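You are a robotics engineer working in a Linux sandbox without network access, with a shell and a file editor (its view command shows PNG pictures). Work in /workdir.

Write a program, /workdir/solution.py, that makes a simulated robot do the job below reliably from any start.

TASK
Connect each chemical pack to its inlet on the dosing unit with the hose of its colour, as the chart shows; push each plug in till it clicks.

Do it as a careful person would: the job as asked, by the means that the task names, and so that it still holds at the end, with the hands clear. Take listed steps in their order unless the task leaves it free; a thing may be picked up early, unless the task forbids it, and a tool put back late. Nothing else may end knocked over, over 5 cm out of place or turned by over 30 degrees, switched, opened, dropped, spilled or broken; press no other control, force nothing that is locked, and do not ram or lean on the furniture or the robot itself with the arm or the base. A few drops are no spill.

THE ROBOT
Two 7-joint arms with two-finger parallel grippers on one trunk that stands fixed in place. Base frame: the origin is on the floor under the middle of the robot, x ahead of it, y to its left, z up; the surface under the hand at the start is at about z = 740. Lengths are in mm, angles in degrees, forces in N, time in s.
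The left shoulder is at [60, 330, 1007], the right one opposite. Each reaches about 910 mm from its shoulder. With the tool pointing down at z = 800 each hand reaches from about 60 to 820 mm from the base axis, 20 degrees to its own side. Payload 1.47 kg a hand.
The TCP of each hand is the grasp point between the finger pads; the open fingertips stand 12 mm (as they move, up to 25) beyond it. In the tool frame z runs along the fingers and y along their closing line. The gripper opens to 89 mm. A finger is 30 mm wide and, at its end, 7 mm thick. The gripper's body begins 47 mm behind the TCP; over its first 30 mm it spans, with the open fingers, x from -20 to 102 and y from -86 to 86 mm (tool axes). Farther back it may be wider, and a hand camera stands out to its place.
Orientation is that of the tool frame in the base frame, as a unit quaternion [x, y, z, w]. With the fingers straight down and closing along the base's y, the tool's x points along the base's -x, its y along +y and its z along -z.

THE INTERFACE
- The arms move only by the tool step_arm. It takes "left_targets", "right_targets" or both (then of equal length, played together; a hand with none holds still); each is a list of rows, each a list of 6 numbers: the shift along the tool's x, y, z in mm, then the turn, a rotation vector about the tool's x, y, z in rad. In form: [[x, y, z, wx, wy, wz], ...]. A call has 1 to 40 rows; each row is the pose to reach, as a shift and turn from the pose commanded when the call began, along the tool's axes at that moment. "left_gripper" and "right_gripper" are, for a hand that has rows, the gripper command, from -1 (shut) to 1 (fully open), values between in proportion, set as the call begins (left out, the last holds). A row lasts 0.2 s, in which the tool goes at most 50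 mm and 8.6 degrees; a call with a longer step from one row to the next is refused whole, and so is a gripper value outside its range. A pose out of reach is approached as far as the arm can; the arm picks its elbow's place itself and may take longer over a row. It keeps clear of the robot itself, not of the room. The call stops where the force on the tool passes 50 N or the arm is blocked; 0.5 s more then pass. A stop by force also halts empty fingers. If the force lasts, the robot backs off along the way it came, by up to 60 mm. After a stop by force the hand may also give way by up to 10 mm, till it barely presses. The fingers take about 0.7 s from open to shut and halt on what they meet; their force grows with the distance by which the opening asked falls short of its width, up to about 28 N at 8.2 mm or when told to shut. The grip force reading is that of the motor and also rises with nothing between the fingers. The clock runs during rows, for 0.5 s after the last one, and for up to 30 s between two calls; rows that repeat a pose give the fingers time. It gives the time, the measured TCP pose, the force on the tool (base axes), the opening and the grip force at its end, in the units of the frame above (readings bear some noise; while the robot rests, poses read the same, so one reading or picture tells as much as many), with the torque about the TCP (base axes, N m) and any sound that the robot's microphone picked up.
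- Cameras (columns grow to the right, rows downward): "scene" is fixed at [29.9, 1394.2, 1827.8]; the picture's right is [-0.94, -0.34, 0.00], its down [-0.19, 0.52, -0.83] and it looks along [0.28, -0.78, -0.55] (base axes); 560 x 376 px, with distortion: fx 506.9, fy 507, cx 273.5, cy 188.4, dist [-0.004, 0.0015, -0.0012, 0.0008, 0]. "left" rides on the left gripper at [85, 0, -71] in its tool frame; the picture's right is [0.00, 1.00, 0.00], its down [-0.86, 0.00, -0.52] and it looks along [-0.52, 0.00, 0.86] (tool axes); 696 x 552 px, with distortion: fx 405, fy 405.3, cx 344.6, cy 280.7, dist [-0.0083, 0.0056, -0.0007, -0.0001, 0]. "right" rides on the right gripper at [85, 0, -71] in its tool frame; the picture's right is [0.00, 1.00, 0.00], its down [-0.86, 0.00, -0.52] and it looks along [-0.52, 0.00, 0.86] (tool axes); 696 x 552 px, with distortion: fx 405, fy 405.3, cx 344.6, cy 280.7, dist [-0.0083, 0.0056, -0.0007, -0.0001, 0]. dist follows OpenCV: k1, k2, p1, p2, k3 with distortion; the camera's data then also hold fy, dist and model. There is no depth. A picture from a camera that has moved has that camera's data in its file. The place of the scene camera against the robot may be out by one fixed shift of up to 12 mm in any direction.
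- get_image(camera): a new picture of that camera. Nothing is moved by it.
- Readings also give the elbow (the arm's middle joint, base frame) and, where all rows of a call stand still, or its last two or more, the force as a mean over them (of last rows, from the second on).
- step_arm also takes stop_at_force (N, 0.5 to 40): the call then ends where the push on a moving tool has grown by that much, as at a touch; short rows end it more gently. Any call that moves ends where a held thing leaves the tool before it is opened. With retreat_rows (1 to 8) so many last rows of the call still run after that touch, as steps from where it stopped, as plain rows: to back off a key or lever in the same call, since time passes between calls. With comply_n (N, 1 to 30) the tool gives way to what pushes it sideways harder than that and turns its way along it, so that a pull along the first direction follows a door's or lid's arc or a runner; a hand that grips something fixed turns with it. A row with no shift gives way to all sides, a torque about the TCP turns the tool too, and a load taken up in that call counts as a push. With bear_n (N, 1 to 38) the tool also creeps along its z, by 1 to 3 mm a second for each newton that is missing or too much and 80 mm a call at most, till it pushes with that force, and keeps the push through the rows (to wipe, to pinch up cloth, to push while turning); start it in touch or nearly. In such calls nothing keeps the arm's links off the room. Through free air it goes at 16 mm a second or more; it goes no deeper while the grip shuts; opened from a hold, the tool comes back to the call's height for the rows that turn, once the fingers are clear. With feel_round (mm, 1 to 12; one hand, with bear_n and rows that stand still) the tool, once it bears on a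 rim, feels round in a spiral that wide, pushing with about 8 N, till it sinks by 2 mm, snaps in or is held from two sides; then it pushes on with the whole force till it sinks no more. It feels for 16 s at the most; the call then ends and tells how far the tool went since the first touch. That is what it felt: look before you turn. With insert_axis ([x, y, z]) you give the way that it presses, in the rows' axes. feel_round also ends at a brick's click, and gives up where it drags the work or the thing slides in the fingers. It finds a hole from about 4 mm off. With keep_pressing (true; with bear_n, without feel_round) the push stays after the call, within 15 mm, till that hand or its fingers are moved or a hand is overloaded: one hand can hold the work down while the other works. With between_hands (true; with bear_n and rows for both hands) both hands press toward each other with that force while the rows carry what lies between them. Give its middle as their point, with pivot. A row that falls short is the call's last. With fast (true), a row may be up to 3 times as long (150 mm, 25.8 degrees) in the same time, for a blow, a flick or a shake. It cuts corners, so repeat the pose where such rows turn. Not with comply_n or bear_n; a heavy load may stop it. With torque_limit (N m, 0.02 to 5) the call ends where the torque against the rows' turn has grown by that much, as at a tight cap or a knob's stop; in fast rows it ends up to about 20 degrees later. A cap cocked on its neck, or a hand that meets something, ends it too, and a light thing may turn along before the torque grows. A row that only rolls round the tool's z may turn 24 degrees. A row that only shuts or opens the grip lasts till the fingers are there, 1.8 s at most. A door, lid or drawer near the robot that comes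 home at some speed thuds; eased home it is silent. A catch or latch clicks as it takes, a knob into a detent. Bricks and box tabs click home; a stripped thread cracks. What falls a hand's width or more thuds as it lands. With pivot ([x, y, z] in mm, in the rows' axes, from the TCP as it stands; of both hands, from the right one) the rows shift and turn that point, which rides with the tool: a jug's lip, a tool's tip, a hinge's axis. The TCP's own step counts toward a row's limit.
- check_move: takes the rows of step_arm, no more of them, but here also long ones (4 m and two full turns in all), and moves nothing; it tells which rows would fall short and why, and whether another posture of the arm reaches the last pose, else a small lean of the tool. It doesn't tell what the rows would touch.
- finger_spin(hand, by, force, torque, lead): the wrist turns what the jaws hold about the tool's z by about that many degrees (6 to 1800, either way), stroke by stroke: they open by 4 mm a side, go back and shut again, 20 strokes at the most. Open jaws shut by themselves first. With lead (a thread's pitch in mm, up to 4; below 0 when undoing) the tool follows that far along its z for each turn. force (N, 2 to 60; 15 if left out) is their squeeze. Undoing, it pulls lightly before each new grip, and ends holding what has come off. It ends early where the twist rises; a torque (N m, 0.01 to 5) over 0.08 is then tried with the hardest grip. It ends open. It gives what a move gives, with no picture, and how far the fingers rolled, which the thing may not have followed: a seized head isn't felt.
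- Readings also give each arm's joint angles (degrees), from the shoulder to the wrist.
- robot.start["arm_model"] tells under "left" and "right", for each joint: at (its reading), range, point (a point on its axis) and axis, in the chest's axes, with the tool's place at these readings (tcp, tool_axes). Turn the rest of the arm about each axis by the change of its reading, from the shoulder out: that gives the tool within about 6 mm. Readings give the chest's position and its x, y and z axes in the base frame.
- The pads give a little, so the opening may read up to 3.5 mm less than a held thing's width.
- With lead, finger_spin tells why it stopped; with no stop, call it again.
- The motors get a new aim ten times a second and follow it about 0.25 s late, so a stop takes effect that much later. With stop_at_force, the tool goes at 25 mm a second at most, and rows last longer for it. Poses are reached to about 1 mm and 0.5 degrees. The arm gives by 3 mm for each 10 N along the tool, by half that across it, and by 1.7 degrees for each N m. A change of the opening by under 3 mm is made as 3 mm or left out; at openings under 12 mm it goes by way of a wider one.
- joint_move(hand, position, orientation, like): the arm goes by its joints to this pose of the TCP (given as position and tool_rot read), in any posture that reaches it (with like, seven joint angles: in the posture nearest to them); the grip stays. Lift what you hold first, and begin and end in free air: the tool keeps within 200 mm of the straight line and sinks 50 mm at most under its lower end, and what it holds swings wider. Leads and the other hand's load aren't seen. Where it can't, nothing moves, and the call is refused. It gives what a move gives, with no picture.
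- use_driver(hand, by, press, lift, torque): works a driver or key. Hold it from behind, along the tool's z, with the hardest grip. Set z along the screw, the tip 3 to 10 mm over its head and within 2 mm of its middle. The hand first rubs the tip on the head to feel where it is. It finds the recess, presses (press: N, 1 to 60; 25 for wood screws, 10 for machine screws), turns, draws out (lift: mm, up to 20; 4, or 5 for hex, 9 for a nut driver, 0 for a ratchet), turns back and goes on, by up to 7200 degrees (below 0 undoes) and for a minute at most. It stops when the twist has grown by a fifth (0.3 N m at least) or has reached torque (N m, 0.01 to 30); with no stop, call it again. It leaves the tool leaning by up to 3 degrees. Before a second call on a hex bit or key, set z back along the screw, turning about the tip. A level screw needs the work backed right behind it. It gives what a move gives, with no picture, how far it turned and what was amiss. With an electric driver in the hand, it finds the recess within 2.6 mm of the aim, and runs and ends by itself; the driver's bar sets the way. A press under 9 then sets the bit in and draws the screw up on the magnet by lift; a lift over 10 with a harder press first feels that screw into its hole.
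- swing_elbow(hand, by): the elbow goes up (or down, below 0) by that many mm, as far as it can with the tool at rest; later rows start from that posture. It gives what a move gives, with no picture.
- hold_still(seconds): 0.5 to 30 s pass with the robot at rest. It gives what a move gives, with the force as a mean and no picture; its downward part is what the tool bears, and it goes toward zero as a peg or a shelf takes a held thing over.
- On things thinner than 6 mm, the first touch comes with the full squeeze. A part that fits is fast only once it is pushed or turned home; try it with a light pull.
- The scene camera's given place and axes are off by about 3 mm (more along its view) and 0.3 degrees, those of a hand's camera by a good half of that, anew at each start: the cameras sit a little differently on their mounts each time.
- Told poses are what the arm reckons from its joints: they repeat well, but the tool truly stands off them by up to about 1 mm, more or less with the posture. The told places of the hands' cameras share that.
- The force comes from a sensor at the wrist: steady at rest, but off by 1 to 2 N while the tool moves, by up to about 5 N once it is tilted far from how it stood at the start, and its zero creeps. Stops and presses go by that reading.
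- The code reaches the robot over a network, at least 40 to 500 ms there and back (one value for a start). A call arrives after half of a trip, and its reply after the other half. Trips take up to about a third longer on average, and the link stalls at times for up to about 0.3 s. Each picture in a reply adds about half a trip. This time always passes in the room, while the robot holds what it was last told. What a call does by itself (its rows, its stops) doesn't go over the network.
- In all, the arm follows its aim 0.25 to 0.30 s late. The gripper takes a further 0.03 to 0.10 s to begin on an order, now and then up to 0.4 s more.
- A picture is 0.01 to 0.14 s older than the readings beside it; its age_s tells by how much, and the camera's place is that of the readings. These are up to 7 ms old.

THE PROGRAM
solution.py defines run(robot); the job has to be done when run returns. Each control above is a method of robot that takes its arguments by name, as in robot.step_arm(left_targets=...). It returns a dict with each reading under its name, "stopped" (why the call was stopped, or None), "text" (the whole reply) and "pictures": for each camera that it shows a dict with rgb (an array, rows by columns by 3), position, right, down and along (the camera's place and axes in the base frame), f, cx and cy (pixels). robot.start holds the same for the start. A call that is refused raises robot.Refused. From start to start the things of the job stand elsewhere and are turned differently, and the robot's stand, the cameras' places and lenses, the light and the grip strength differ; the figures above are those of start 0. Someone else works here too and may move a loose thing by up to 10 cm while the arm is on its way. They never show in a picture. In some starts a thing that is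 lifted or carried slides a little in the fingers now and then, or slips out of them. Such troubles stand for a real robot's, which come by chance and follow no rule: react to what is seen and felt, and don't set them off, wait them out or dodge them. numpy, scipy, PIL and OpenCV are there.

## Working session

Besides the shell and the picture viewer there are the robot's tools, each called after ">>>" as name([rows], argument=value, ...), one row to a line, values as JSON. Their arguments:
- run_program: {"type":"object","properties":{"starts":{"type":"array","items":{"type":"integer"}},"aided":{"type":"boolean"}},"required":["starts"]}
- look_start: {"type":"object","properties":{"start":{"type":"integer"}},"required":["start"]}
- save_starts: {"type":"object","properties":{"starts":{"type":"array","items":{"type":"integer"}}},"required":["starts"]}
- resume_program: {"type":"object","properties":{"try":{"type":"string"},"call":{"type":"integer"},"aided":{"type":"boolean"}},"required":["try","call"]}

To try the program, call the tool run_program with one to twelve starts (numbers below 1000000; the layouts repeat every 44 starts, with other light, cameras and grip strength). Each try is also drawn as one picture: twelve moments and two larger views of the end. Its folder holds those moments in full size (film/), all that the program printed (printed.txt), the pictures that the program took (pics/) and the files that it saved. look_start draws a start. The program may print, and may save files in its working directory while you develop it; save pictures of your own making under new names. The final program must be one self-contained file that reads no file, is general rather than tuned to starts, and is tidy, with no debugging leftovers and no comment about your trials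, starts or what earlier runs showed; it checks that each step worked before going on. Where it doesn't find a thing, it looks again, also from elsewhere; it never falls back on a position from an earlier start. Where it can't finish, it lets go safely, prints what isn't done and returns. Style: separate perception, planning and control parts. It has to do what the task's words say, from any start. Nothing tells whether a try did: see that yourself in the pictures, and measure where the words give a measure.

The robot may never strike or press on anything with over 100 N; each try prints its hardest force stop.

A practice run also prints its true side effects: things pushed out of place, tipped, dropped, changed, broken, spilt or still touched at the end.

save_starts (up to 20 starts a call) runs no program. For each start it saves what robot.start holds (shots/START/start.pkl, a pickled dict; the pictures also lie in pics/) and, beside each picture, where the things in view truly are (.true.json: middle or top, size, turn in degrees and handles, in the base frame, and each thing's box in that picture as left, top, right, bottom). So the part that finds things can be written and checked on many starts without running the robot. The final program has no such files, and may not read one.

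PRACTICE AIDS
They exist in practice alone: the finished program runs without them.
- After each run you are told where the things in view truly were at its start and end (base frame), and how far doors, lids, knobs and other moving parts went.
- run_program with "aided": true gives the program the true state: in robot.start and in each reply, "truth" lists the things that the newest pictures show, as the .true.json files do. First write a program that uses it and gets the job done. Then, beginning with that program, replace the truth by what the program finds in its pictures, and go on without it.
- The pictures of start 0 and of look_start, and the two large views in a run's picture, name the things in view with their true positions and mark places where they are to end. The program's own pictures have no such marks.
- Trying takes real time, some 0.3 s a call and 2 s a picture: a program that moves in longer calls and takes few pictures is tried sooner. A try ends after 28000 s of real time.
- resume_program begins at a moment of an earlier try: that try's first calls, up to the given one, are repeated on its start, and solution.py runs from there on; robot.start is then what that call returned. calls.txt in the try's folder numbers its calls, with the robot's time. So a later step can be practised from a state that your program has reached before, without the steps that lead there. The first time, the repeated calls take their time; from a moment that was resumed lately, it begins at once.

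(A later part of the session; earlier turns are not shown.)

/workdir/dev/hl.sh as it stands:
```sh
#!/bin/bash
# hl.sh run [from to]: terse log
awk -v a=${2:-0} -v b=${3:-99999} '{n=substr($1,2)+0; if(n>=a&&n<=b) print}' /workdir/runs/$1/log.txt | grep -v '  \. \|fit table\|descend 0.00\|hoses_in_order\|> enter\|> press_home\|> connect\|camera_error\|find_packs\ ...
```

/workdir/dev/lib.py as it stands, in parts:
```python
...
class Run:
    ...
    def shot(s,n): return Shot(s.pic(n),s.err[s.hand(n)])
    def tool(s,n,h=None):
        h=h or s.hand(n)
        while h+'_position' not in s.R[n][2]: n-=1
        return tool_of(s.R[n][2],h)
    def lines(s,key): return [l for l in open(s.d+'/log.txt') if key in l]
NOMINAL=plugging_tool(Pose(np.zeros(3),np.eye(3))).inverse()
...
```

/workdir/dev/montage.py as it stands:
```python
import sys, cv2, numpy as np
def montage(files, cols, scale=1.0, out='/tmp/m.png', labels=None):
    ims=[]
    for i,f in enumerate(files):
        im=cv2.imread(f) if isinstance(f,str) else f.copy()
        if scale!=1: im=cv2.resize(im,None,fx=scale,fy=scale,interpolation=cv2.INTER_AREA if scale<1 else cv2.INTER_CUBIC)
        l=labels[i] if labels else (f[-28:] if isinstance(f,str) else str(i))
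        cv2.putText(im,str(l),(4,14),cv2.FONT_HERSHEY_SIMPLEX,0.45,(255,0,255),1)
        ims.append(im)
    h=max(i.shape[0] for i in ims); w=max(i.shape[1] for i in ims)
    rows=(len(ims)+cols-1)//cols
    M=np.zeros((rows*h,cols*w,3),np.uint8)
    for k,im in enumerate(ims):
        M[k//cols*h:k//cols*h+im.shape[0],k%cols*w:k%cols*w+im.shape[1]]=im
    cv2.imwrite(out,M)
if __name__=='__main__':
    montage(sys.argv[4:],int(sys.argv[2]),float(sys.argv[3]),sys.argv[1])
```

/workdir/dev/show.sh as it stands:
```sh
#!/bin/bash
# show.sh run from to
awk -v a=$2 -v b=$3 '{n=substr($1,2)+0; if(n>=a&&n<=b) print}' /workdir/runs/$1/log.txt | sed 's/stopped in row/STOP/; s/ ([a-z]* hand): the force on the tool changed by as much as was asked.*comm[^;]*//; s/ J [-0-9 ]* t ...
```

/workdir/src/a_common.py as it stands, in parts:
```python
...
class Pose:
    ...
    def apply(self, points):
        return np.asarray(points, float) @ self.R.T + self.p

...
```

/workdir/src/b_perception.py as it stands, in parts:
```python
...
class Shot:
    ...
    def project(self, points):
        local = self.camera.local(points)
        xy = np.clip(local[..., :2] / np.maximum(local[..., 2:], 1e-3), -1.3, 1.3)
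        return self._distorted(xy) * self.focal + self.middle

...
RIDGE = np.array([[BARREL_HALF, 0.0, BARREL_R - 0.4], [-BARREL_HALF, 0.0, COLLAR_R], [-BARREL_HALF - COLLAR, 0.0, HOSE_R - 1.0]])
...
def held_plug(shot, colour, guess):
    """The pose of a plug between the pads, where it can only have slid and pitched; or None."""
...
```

View /workdir/dev/m.png

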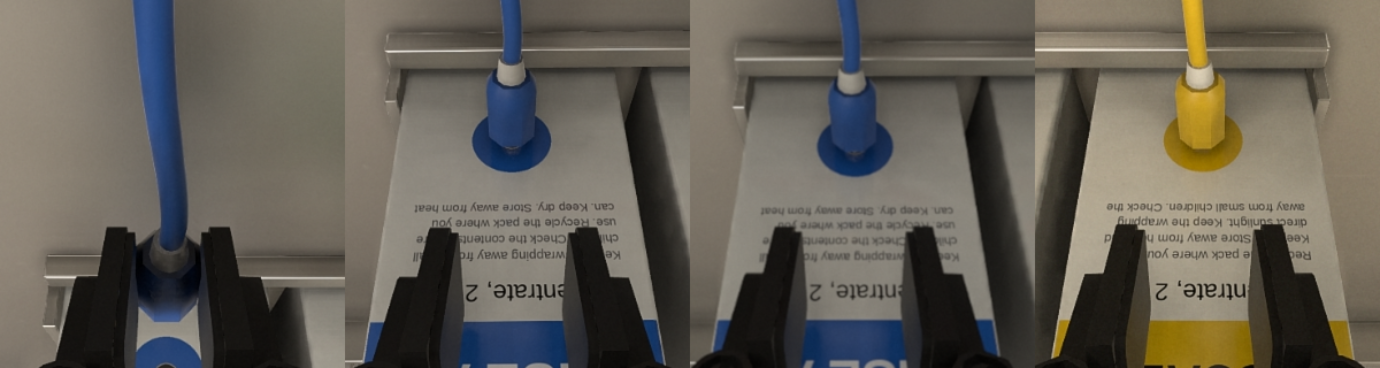

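```bash
cd /workdir && for s in 23 13 29; do echo == $s; grep -h 'held\|TROUBLE' runs/012_start$s/log.txt | awk '{ if ($0 ~ /TROUBLE/ || $0 ~ /None/) print; else { split($0,a,/[(| )]+/); if (a[5]^2+a[7]^2>2.2 || a[9]^2>6) print } }' | cut -c1-90; done; echo; dev/show.sh 012_start23 214 250 120 | grep -v 'fit\|descend\|place' | cut -c1-100
```

```text
== 23
#224 TROUBLE the red plug has slid too far in the fingers
== 13
#62 TROUBLE the red hose cannot be pinched there
#322 TROUBLE the yellow plug has slid too far in the fingers
#375    . r 2 P(469.2 -9.9 804.1|0.4 45.4 0.2) F [-3.4 0.1 1.6] o18.8 J 87 25 -46 131 -94 
== 29
#45 TROUBLE the red hose cannot be pinched there
#52 TROUBLE the red hose cannot be pinched there
#347 TROUBLE the green plug has slid too far in the fingers

#214    . r 1 P(418.6 -264.9 830.0|-92.7 25.9 0.0) F [0.4 0.2 0.0] o24.3 t376/659  
#215    . r 11 P(419.0 -265.2 777.8|-92.8 25.5 -0.0) F [0.3 0.0 0.1] o24.3 t379/662  
#216    . r 6 P(418.9 -265.8 770.3|-92.7 25.4 0.0) F [0.1 -0.2 -0.1] o24.3 t381/664  
#217    . r 3 P(418.9 -265.8 770.4|-92.7 25.4 0.0) F [0.3 0.2 0.3] o17.9 t382/666  
#217 > connect ()
#218    . l 20 P(387.3 222.1 862.6|3.1 25.8 0.1) F [0.4 0.3 -0.1] o17.5 t402/734  
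#218    . r 20 P(386.6 -40.7 862.3|-3.9 25.8 0.1) F [0.6 0.4 0.5] o17.5 t402/734  
#219    . l 2 P(401.5 215.5 849.7|-0.3 25.9 0.2) F [0.1 0.0 -0.5] o17.5 t405/742  
#219    . r 2 P(401.2 -19.7 849.7|-0.7 25.8 -0.1) F [0.6 0.0 0.4] o17.5 t405/742  
#220    . l 2 P(411.5 215.3 800.8|-0.3 25.9 0.2) F [0.4 0.0 -0.5] o17.5 t407/751  
#220    . r 2 P(410.0 -19.8 801.3|-0.3 25.8 -0.2) F [0.5 0.1 0.5] o17.5 t407/751  
#221    . l 1 P(411.2 215.3 800.8|-0.3 25.9 0.2) F [0.3 -0.2 -0.3] o17.5 t408/753  
#222 held 222 red P(0.2 -0.0 0.6|0.0 -0.5 0.0)
#222 hole 222 [-0.0 -0.4 0.1]
#223    . r 1 P(410.9 -19.8 801.8|-0.2 25.8 -0.1) F [0.6 0.0 0.4] o17.5 t409/756  
#224 held 224 red P(0.4 0.0 1.1|0.0 -9.5 0.0)
#224 hole 224 [-0.0 -0.1 -1.6]
#224 TROUBLE the red plug has slid too far in the fingers
#224 > make_safe ()
#224 > bring_back ()
#225    . l 20 P(406.7 273.4 866.5|85.3 25.8 -0.2) F [0.1 -0.2 -0.9] o17.5 t428/816  
#225    . r 20 P(397.2 -241.9 866.2|-89.8 25.3 0.1) F [0.1 -0.1 -0.1] o17.5 t428/816  
#226    . l 2 P(428.7 276.0 849.9|88.3 25.8 0.0) F [0.1 -0.4 -0.8] o17.5 t431/823  
#226    . r 2 P(418.9 -252.8 849.4|-92.8 25.6 0.4) F [0.0 0.0 -0.1] o17.5 t431/823  
#227    . l 15 P(429.1 276.0 779.7|88.3 25.7 -0.0) F [0.1 -0.4 -0.7] o17.5 t434/831  
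#228    . l 6 P(429.7 275.7 771.8|88.4 25.7 0.0) F [-0.2 -0.4 -0.8] o17.5 t436/834  
#229    . l 3 P(429.6 275.8 771.8|88.4 25.7 0.0) F [0.1 -0.7 -0.5] o27.7 t438/836  
#230    . l 5 P(429.8 250.5 825.1|88.4 25.7 0.0) F [0.0 -0.4 -0.7] o27.7 t440/839  
#231    . r 15 P(418.8 -252.8 779.8|-92.8 25.5 0.3) F [0.2 -0.2 0.7] o17.5 t444/848  
#232    . r 6 P(418.7 -252.6 771.7|-92.8 25.4 0.4) F [-0.1 -0.1 0.8] o17.5 t446/855  
#233    . r 3 P(419.6 -252.8 771.7|-92.8 25.4 0.4) F [0.3 0.1 -0.1] o27.7 t447/858  
#234    . r 5 P(420.0 -227.0 826.2|-92.7 25.4 0.4) F [0.1 0.0 0.1] o27.7 t449/861  
#235    . l 6 P(428.7 250.2 1029.0|88.4 25.6 -0.1) F [0.2 -0.4 -1.2] o27.7 t451/863  
#235    . r 6 P(420.9 -226.6 1028.9|-92.7 25.6 0.2) F [0.5 0.0 -0.7] o27.7 t451/863  
#236    . l 18 P(380.6 240.7 1070.1|7.3 -14.8 0.0) F [0.2 -0.7 -0.3] o88.5 t455/868  
#236    . r 18 P(379.2 -218.7 1070.4|-8.3 -15.1 0.1) F [0.5 -0.3 -0.2] o88.9 t455/868  
#238 < look_over Scene(b:271,267/86 b:354,-297/-64 r:435,301/80 r:415,-273/-89)
#238 tangle 
#238 order r11 b3
#238 < next_grasps (Grasp(plug blue left P(269.9 254.3 770.6|85.8 25.3 0.0) c0.0 b0), Grasp(plug blu
#239    . l 15 P(242.2 291.6 868.5|85.8 -11.8 -0.3) F [-0.6 -0.8 -0.4] o23.9 t460/875  
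#241    . l 8 P(269.4 253.9 830.7|85.3 26.6 0.0) F [-0.3 -0.6 -0.4] o23.9 t462/878  
#242 < inspect_plug Grasp(plug blue left P(268.9 253.9 770.3|84.6 26.0 0.0) c0.0 b0)
#243    . l 1 P(269.1 254.3 830.5|84.8 25.9 0.1) F [0.1 -0.5 -0.7] o23.9 t464/881  
#244    . l 11 P(268.9 254.4 778.4|84.8 25.8 0.2) F [-0.1 -0.5 -0.5] o23.9 t467/884  
#245    . l 6 P(268.9 254.0 770.5|84.8 25.9 0.1) F [0.1 -0.6 -0.5] o23.9 t468/886  
#246    . l 3 P(268.9 254.0 770.5|84.8 25.9 0.1) F [-0.1 -0.7 -0.6] o17.5 t470/888  
#247    . r 11 P(334.1 -318.4 869.7|-63.7 -12.0 -0.3) F [0.4 0.0 0.1] o23.6 t473/894  
#249    . r 8 P(348.4 -283.7 830.7|-63.8 26.3 -0.3) F [0.1 0.1 0.7] o23.6 t476/900  
#250 < inspect_plug Grasp(plug blue right P(348.0 -283.6 770.4|-63.1 26.2 0.0) c0.0 b0)
```

```bash
cd /workdir && grep -h 'held ' runs/012_*/log.txt | grep -v None | awk '{ split($0,a,/[(| )]+/); print int(a[10]*1) }' | sort -n | uniq -c | tr '\n' ';'; for s in 13 29 23; do grep -h ' held ' runs/012_start$s/log.txt | awk '{ split($0,a,/[(| )]+/); if (a[10]^2>9) print }'; done; cat > dev/t11.py <<'EOF'
exec(open('/workdir/dev/lib.py').read())
ims=[]
for a in sys.argv[1:]:
    name,n=a.split(':'); r=Run(name); n=int(n); sh=r.shot(n); guess=r.tool(n)@NOMINAL
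    col=r.lines('held %d '%n)[0].split()[3]
    p=held_plug(sh,col,guess)
    c=sh.project(guess.p); k=2.2; M=np.array([[k,0,-k*(c[0]-65)],[0,k,-k*(c[1]-120)]])
    im=cv2.warpAffine(np.ascontiguousarray(sh.rgb[...,::-1]),M,(286,440),flags=cv2.INTER_CUBIC); im=np.clip(255*(im/255.)**0.6,0,255).astype(np.uint8)
    for pose,colr,dx in ((guess,(0,255,0),-30),(p,(255,0,255),30)):
        if pose is None: continue
        for uv in sh.project(pose.apply(RIDGE)): q=M@np.r_[uv,1]; cv2.line(im,(int(q[0]+dx/3),int(q[1])),(int(q[0]+dx),int(q[1])),colr,1)
    ims.append(im)
cv2.imwrite('/workdir/dev/m.png',np.hstack(ims))
EOF
```

```text
      2 -9;      1 -8;      1 -6;      1 -4;      4 -3;      7 -2;      6 -1;     57 0;      6 1;      1 18;      1 45;#196 held 196 red P(0.2 0.0 0.4|-0.0 -3.5 -0.0)
#322 held 322 yellow P(0.3 -0.0 0.7|-0.0 -9.5 -0.0)
#359 held 359 yellow P(3.2 0.0 8.0|-0.0 18.0 -0.0)
#375    . r 2 P(469.2 -9.9 804.1|0.4 45.4 0.2) F [-3.4 0.1 1.6] o18.8 J 87 25 -46 131 -94 15 -42 t799/1480 stopped in row 2 (right hand): it sank and bears again, or is held from two sides; the commanded pose is now the measured one 
#347 held 347 green P(0.1 -0.0 0.4|-0.0 -8.5 0.0)
#224 held 224 red P(0.4 0.0 1.1|0.0 -9.5 0.0)
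#261 held 261 blue P(0.0 0.0 0.0|0.0 -4.0 0.0)
```

```bash
cd /workdir && grep -h ' held ' runs/012_*/log.txt /dev/null -H | awk '{ split($0,a,/[(| )]+/); if (a[10]^2>20) print }' | cut -c1-90; python3 dev/t11.py 012_start23:224 012_start13:322 012_start13:359 012_start29:347 012_start23:222
```

```text
runs/012_start1/log.txt:#323 held 323 green P(-0.1 -0.0 -0.2|-0.0 -6.0 0.0)
runs/012_start13/log.txt:#322 held 322 yellow P(0.3 -0.0 0.7|-0.0 -9.5 -0.0)
runs/012_start13/log.txt:#359 held 359 yellow P(3.2 0.0 8.0|-0.0 18.0 -0.0)
runs/012_start13/log.txt:#375    . r 2 P(469.2 -9.9 804.1|0.4 45.4 0.2) F [-3.4 0.1 1.6] o
runs/012_start23/log.txt:#224 held 224 red P(0.4 0.0 1.1|0.0 -9.5 0.0)
runs/012_start29/log.txt:#347 held 347 green P(0.1 -0.0 0.4|-0.0 -8.5 0.0)
```

View /workdir/dev/m.png

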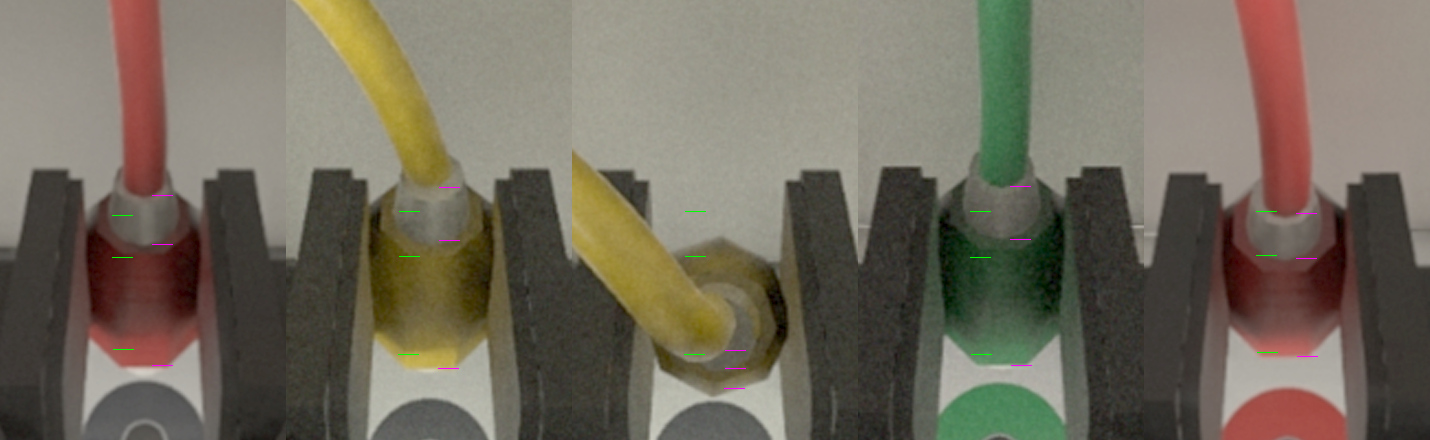

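```bash
cd /workdir && for s in 21 12 28; do echo == $s; grep -B3 'TROUBLE a move' runs/012_start$s/log.txt | sed 's/stopped in row/STOP/; s/ ([a-z]* hand): the force on the tool changed by as much as was asked.*comm[^;]*//; s/ J [-0-9 ]* t/ t/' | cut -c1-130; done; dev/hl.sh 012_start28 300 600 150 | grep -v 'order\|tangle\|held\|hole' | head -50
```

```text
== 21
#32 < descend 0.00
#33    . r 3 P(449.5 -350.4 772.0|-90.6 0.9 25.0) F [0.7 -0.7 0.3] o17.6 t43/60  
#34    . r 8 P(451.4 -348.7 771.6|-90.6 0.9 25.0) F [1.2 -0.9 0.7] o17.6 t44/64 STOP 1
#34 TROUBLE a move through the air was stopped
== 12
#158 > connect ()
#159    . l 20 P(348.2 414.6 926.2|66.2 26.1 -0.0) F [0.2 0.4 -0.8] o17.6 t307/499 STOP 9
#159    . r 20 P(322.0 -76.5 921.1|-76.1 26.2 0.3) F [3.2 -1.6 -4.5] o17.6 t307/499 STOP 9
#159 TROUBLE a move through the air was stopped
--
#159 > bring_back ()
#160    . l 12 P(321.1 412.6 915.2|60.9 26.0 -0.3) F [0.2 0.5 -0.8] o17.6 t310/514 STOP 3
#160    . r 12 P(311.7 -77.6 912.3|-71.2 26.2 0.7) F [4.9 -3.5 -6.1] o17.6 t310/514 STOP 3
#160 TROUBLE a move through the air was stopped
== 28
#391 > connect ()
#392    . l 20 P(314.1 387.2 938.3|54.1 26.1 -0.2) F [0.8 -0.3 -0.1] o17.6 t668/1193 STOP 10
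#392    . r 20 P(304.9 -93.5 934.1|-70.6 26.5 0.4) F [7.1 -0.6 -4.3] o17.6 t668/1193 STOP 10
#392 TROUBLE a move through the air was stopped
--
#392 > bring_back ()
#393    . l 12 P(291.6 390.9 933.4|50.7 25.6 0.4) F [0.6 -0.4 -0.4] o17.6 t672/1207 STOP 4
#393    . r 12 P(295.0 -107.0 930.8|-67.3 25.9 1.2) F [6.3 0.2 -4.5] o17.6 t672/1207 STOP 4
#393 TROUBLE a move through the air was stopped
--
#456 > connect ()
#457    . l 19 P(289.0 400.7 932.1|58.0 25.6 0.1) F [0.9 -0.4 -0.5] o17.6 t795/1400 STOP 8
#457    . r 19 P(297.8 -88.0 926.4|-53.0 26.3 0.2) F [6.8 -1.4 -4.4] o17.6 t795/1400 STOP 8
#457 TROUBLE a move through the air was stopped
--
#457 > bring_back ()
#458    . l 9 P(283.5 401.4 919.9|54.3 26.0 -0.2) F [1.0 0.1 -0.6] o17.6 t799/1412 STOP 3
#458    . r 9 P(291.0 -93.0 917.6|-49.6 26.4 0.8) F [6.4 0.0 -3.8] o17.6 t799/1412 STOP 3
#458 TROUBLE a move through the air was stopped
--
#502 > connect ()
#503    . l 20 P(287.7 404.5 932.6|59.4 26.0 -0.2) F [0.6 -0.6 -0.6] o17.6 t888/1547 STOP 9
#503    . r 20 P(297.0 -87.3 927.4|-55.6 26.9 0.2) F [6.8 -0.3 -3.7] o17.6 t888/1547 STOP 9
#503 TROUBLE a move through the air was stopped
#304 > unwind (left)
#305 > unwind (right)
#309 < look_over Scene(r:418,59/89 y:420,422/81 r:488,-510/-91 y:335,-149/-106)
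#309 < next_grasps ((plug red left P(417 46 770|88 25 0) c0 b0), (plug red right P(487 -497 770|-91 26 0) c0 b0))
#339 < push empty depth 7.55 F [-5 -0 0.9]
#345 < push empty depth 8.66 F [-5 -1 1.3]
#353 < push clicked depth 15.10 F [-15 1 2.4]
#364 < push clicked depth 14.86 F [-11 -0 -0.2]
#371 > unwind (right)
#375 < look_over Scene(y:335,-150/-105 y:420,422/81)
#375 < next_grasps ((plug yellow left P(418 410 770|81 25 0) c0 b0), (plug yellow right P(338 -137 770|-104 25 0) c0 b0))
#392 TROUBLE a move through the air was stopped
#392 > make_safe ()
#392 > bring_back ()
#393 TROUBLE a move through the air was stopped
#396 TROUBLE the left arm fell short
#403 HEARD thud
#405 < look_over Scene(y:291,-94/-80 y:239,482/98)
#405 < next_grasps ((shift yellow left P(238 482 767|98 -0 0) c0 b0))
#422 < look_over Scene(y:291,-92/-83 y:281,484/96)
#422 < next_grasps ((shift yellow right P(292 -101 767|-82 -0 0) c2 b0))
#434 < descend 0.55
#440 < look_over Scene(y:315,-133/-73 y:296,440/84)
#440 < next_grasps ((plug yellow left P(294 427 770|83 25 0) c0 b0), (plug yellow right P(310 -120 770|-73 26 0) c0 b0))
#457 TROUBLE a move through the air was stopped
#457 > make_safe ()
#457 > bring_back ()
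#458 TROUBLE a move through the air was stopped
#459 TROUBLE the left arm fell short
#466 HEARD thud
#468 < look_over Scene(y:290,-91/-79 y:307,481/76)
#468 < next_grasps ((shift yellow right P(287 -100 769|-79 -0 10) c3 b0))
#486 < look_over Scene(y:311,-132/-78 y:294,443/86)
#486 < next_grasps ((plug yellow left P(293 430 770|85 25 0) c0 b0), (plug yellow right P(308 -120 770|-78 25 0) c0 b0))
#503 TROUBLE a move through the air was stopped
#503 > make_safe ()
#503 > bring_back ()
#504 HEARD pop
#510 < descend 0.37
#516 < look_over Scene(y:303,-117/-79 y:299,457/83)
#516 < next_grasps ((plug yellow left P(297 444 770|83 25 0) c0 b0), (plug yellow right P(300 -105 770|-78 25 0) c0 b0))
#541 < push empty depth 7.82 F [-2 -0 0.8]
#545 < push empty depth 8.78 F [-3 -1 -0.1]
#550 < push clicked depth 15.25 F [-10 0 -0.5]
#561 < push clicked depth 15.39 F [-12 -2 0.4]
#568 > unwind (right)
#572 < look_over Scene()
#572 < next_grasps ()
#572 > unwind (left)
#576 < look_over Scene()
```

```bash
cd /workdir && wc -l src/*.py dev/*.py && cat build.sh && cat src/a_common.py src/d_control.py
```

```text
   128 src/a_common.py
   614 src/b_perception.py
   624 src/c_planning.py
   141 src/d_control.py
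   505 src/e_job.py
    34 dev/base.py
   118 dev/debug.py
    86 dev/e1.py
   360 dev/e2.py
    39 dev/e3.py
    84 dev/e4.py
    24 dev/e5.py
    12 dev/ed.py
   419 dev/edit1.py
    27 dev/geo.py
    65 dev/lib.py
    10 dev/mont.py
    17 dev/montage.py
    16 dev/seq.py
    11 dev/t1.py
    23 dev/t10.py
    13 dev/t11.py
     7 dev/t2.py
    19 dev/t3.py
    29 dev/t4.py
     9 dev/t5.py
    15 dev/t6.py
    32 dev/t7.py
     4 dev/t8.py
    21 dev/t9.py
    15 dev/truth.py
  3521 total
#!/bin/bash
# build.sh [final]
cd /workdir; if [ "$1" = final ]; then cat src/*.py > solution.py; else cat src/*.py dev/debug.py > solution.py; fi
python3 -m py_compile solution.py && wc -l solution.py
"""Connect each chemical pack to its inlet on the dosing unit with the hose of its colour.

Parts: facts and geometry, perception, planning, control, and the job that ties them together.
Lengths are in mm, angles in degrees and forces in N.
"""
import itertools
from contextlib import suppress
from dataclasses import dataclass
from functools import cached_property, lru_cache

import cv2
import numpy as np
from scipy import ndimage
from scipy.optimize import least_squares, linear_sum_assignment
from scipy.spatial.transform import Rotation

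# ======================================================================================
# Facts and geometry
# ======================================================================================

HANDS = {"left": 1.0, "right": -1.0}            # the side of the robot that each arm is on
SHOULDER, WRIST = np.array([60.0, 330.0, 1007.0]), 230.0     # the left one; how far the wrist is behind the TCP
UP = np.array([0.0, 0.0, 1.0])
FINGERS_DOWN = np.diag([-1.0, 1.0, -1.0])
TABLE = 740.0
TABLE_DEPTH, TABLE_HALF_WIDTH = 280.0, 640.0     # from the middle of the station's front

# Hue and saturation of the hoses, their plugs and the discs on the packs.
COLOURS = {"red": (0.0, 0.56), "yellow": (49.0, 0.60), "green": (139.0, 0.42), "blue": (221.0, 0.52)}

# A plug, along its axis from the middle of its eight-sided barrel.
BARREL_R, BARREL_HALF, TAPER, TAPER_R = 9.0, 14.0, 5.0, 6.5
SPIGOT, COLLAR, COLLAR_R, HOSE_R, HOSE_LENGTH = 14.0, 8.0, 4.6, 3.2, 540.0
TIP = np.array([BARREL_HALF + SPIGOT, 0.0, 0.0])
PLUGS_APART = HOSE_LENGTH + 2 * (BARREL_HALF + COLLAR)

# The station: the discs round the sockets, and what stands out from its front.
PACK_DISC_R, INLET_DISC_R, HOLE_R = 16.0, 14.0, 4.3
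PACK_HALF_WIDTH, STATION_HEIGHT, STATION_DEPTH, CHART_BEHIND = 62.0, 192.0, 175.0, 135.0
RAIL_OUT, RAIL_HEIGHT, PUMP_OUT, PUMP_R, PUMP_HEIGHT = 13.0, 14.0, 15.0, 23.0, 123.0

# The gripper, in the tool frame.
FULL_OPENING, PAD_HALF, PAD_THICK, FINGER_END = 89.0, 15.0, 7.0, 25.5


class Trouble(Exception):
    """A step did not work; the hand is to be made safe and the step planned anew."""


class Moved(Exception):
    """A plug is not where it was seen; the step is to be planned anew."""


def unit(v):
    v = np.asarray(v, float)
    return v / np.linalg.norm(v, axis=-1, keepdims=True)


def turn(axis, degrees):
    return Rotation.from_rotvec(np.radians(degrees) * np.asarray(axis, float)).as_matrix()


def heading(v):
    return float(np.degrees(np.arctan2(v[1], v[0])))


def pitch_of(v):
    return float(np.degrees(np.arctan2(v[2], np.hypot(v[0], v[1]))))


def axis_frame(yaw, pitch=0.0, roll=0.0):
    """A frame whose x has this heading and rises by pitch; roll turns it about that x."""
    return turn(UP, yaw) @ turn([0, 1, 0], -pitch) @ turn([1, 0, 0], roll)


def level(pose):
    """The same axis, without roll."""
    along = pose.R[:, 0]
    return Pose(pose.p, axis_frame(heading(along), pitch_of(along)))


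def tool_axes(yaw, tilt, roll=0.0):
    """Fingers down, then tilted towards the heading, with the camera trailing."""
    return axis_frame(yaw, 0.0, roll) @ axis_frame(0.0, tilt) @ FINGERS_DOWN


def tool_angles(axes):
    """The yaw, tilt and roll that give these tool axes."""
    yaw, roll, pitch = Rotation.from_matrix(axes @ FINGERS_DOWN).as_euler("ZXY", degrees=True)
    return np.array([yaw, -pitch, roll])


@dataclass
class Pose:
    p: np.ndarray
    R: np.ndarray

    def apply(self, points):
        return np.asarray(points, float) @ self.R.T + self.p

    def local(self, points):
        return (np.asarray(points, float) - self.p) @ self.R

    def __matmul__(self, other):
        return Pose(self.apply(other.p), self.R @ other.R)

    def inverse(self):
        return Pose(-self.p @ self.R, self.R.T)

    def shifted(self, by):
        return Pose(self.p + np.asarray(by, float), self.R)

    def slid(self, by):
        """Shifted along its own axes."""
        return Pose(self.apply(by), self.R)

    def turned(self, yaw, pitch=0.0, roll=0.0):
        """Turned about its own axes."""
        return Pose(self.p, self.R @ axis_frame(yaw, pitch, roll))

    def gap(self, other):
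        """Distance and angle to another pose."""
        angle = Rotation.from_matrix(self.R.T @ other.R).magnitude()
        return float(np.linalg.norm(other.p - self.p)), float(np.degrees(angle))

    def towards(self, other, share):
        spin = Rotation.from_matrix(self.R.T @ other.R).as_rotvec()
        return Pose(self.p + share * (other.p - self.p), self.R @ Rotation.from_rotvec(share * spin).as_matrix())


# ======================================================================================
# Control
# ======================================================================================

GIVE = np.array([0.15, 0.15, 0.3])      # how far an arm yields to each newton along the tool's axes


class Arms:
    """Moves, readings and pictures; aims are the poses that the hands were last told to take."""

    def __init__(self, robot):
        self.robot = robot
        self.now = dict(robot.start)
        self.aims = {hand: self.pose(hand) for hand in HANDS}
        self.asked = {hand: self.opening(hand) for hand in HANDS}
        self.camera_errors = dict.fromkeys(HANDS)
        self.clicks = 0

    def call(self, control, **arguments):
        try:
            reply = getattr(self.robot, control)(**arguments)
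        except self.robot.Refused as refusal:
            raise Trouble(f"{control} was refused: {refusal}") from None
        self.clicks += any(word in str(reply.get("heard")) for word in ("snap", "click"))
        self.now.update(reply)
        return reply

    def pose(self, hand):
        return Pose(np.array(self.now[hand + "_position"], float), Rotation.from_quat(self.now[hand + "_tool_rot"]).as_matrix())

    def force(self, hand):
        return np.array(self.now[hand + "_wrist_force"], float)

    def opening(self, hand):
        return float(self.now[hand + "_opening"])

    def joints(self, hand):
        return np.array(self.now[hand + "_joint angles"], float)

    def holds(self, hand, width):
        """Whether the fingers are shut on something of about this width."""
        return self.asked[hand] == 0.0 and width - 3.2 < self.opening(hand) < width + 1.8

    def picture(self, hand):
        return self.call("get_image", camera=hand)["pictures"][hand]

    def look(self, hand):
        return Shot(self.picture(hand), self.camera_errors[hand])

    def rows(self, paths, step):
        """The waypoints of the hands, filled in to rows that are short enough."""
        rows = [{hand: self.aims[hand] for hand in paths}]
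        for k in range(max(map(len, paths.values()))):
            starts, goals = rows[-1], {hand: path[min(k, len(path) - 1)] for hand, path in paths.items()}
            count = max(int(np.ceil((np.array([starts[hand].gap(goals[hand]) for hand in paths]) / [step, 8.0]).max())), 1)
            rows += [{hand: starts[hand].towards(goals[hand], n / count) for hand in paths} for n in range(1, count + 1)]
        return rows

    def play(self, paths, openings=None, step=45.0, **options):
        """Lead the hands through their waypoints together; False if a force, a block or a slip stopped them."""
        rows, openings = self.rows(paths, step), openings or {}
        self.asked.update(openings)
        for first in range(0, len(rows) - 1, 20):
            some = rows[first or 1:first + 21]
            arguments = {f"{hand}_gripper": 2.0 * opening / FULL_OPENING - 1.0 for hand, opening in openings.items()}
            for hand in paths:
                if self.aims[hand].gap(rows[first][hand])[0] > 6.0:
                    raise Trouble(f"the {hand} arm fell short")
                steps = [self.aims[hand].inverse() @ row[hand] for row in some]
                arguments[hand + "_targets"] = [[*map(float, s.p), *map(float, Rotation.from_matrix(s.R).as_rotvec())] for s in steps]
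            stopped = self.call("step_arm", **arguments, **options)["stopped"]
            for hand in paths:
                distance, angle = some[-1][hand].gap(self.pose(hand))
                arrived = not stopped and distance < 1.6 and angle < 1.2
                self.aims[hand] = some[-1][hand].towards(self.pose(hand), 0.35 if arrived else 1.0)
            if stopped:
                return False
        return True

    def travel(self, paths, openings=None, **options):
        """Play a move through free air and see that it arrived."""
        if not self.play(paths, openings, **options):
            raise Trouble("a move through the air was stopped")
        for hand, path in paths.items():
            distance, angle = self.pose(hand).gap(path[-1])
            if distance > 6.0 or angle > 3.0:
                raise Trouble(f"the {hand} arm fell short")

    def nudge(self, hand, by, **options):
        """Shift the aim of a hand that may be pressing on something."""
        return self.play({hand: [self.aims[hand].shifted(by)] * 2}, **options)

    def grip(self, hand, opening):
        self.play({hand: [self.aims[hand]] * 3}, {hand: opening})

    def repose(self, hand, goal, like):
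        """Go to a pose by the joints, into the posture nearest to the given one."""
        self.call("joint_move", hand=hand, position=[float(v) for v in goal.p], like=[float(v) for v in like],
                  orientation=[float(v) for v in Rotation.from_matrix(goal.R).as_quat()])
        self.aims[hand] = self.pose(hand)

    def descend(self, hand, goal):
        """Go to a pose among things, gently at the end; return how far short of it a touch stopped the hand."""
        start = self.aims[hand]
        near = goal.towards(start, min(8.0 / max(start.gap(goal)[0], 1e-6), 1.0))
        if self.play({hand: [near]}, step=5.0, stop_at_force=4.0) and self.play({hand: [goal]}, step=1.4, stop_at_force=3.0):
            return 0.0
        return self.pose(hand).gap(goal)[0]

    def feel_round(self, hand, axis):
        """Feel round with the tip of a held plug till it sinks into the hole."""
        self.play({hand: [self.aims[hand]] * 2}, bear_n=9.0, feel_round=5.0,
                  insert_axis=[float(v) for v in axis @ self.pose(hand).R])

    def push(self, hand, goal, axis, tip, free, most):
        """Push along an axis in small steps, till it clicks, the tool is level with the goal or the push is too hard.

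        The tool gives way sideways and is kept to the goal's axes by turning it about the tip;
        free is the force reading out of touch. Returns whether it clicked.
        """
        clicks = self.clicks
        for _ in range(20):
            tool, aim, load = self.pose(hand), self.aims[hand], self.force(hand) - free
            push = -load @ axis
            if self.clicks > clicks or push > most or (goal.p - tool.p) @ axis < 0.0:
                break
            step = 2.2 * axis + np.clip(0.12 * (load + push * axis), -0.8, 0.8) + (0.3 * UP if push > 4.0 else 0.0)
            axes = aim.R @ tool.R.T @ tool.towards(goal, 0.6).R
            if not self.play({hand: [Pose(aim.apply(tip) + step - axes @ tip, axes)] * 2}):
                break
        return self.clicks > clicks

    def unload(self, hand, free):
        for _ in range(4):
            load = self.force(hand) - free
            if np.linalg.norm(load) < 3.5:
                return
            axes = self.aims[hand].R
            self.nudge(hand, axes @ (GIVE * (load @ axes)))
```

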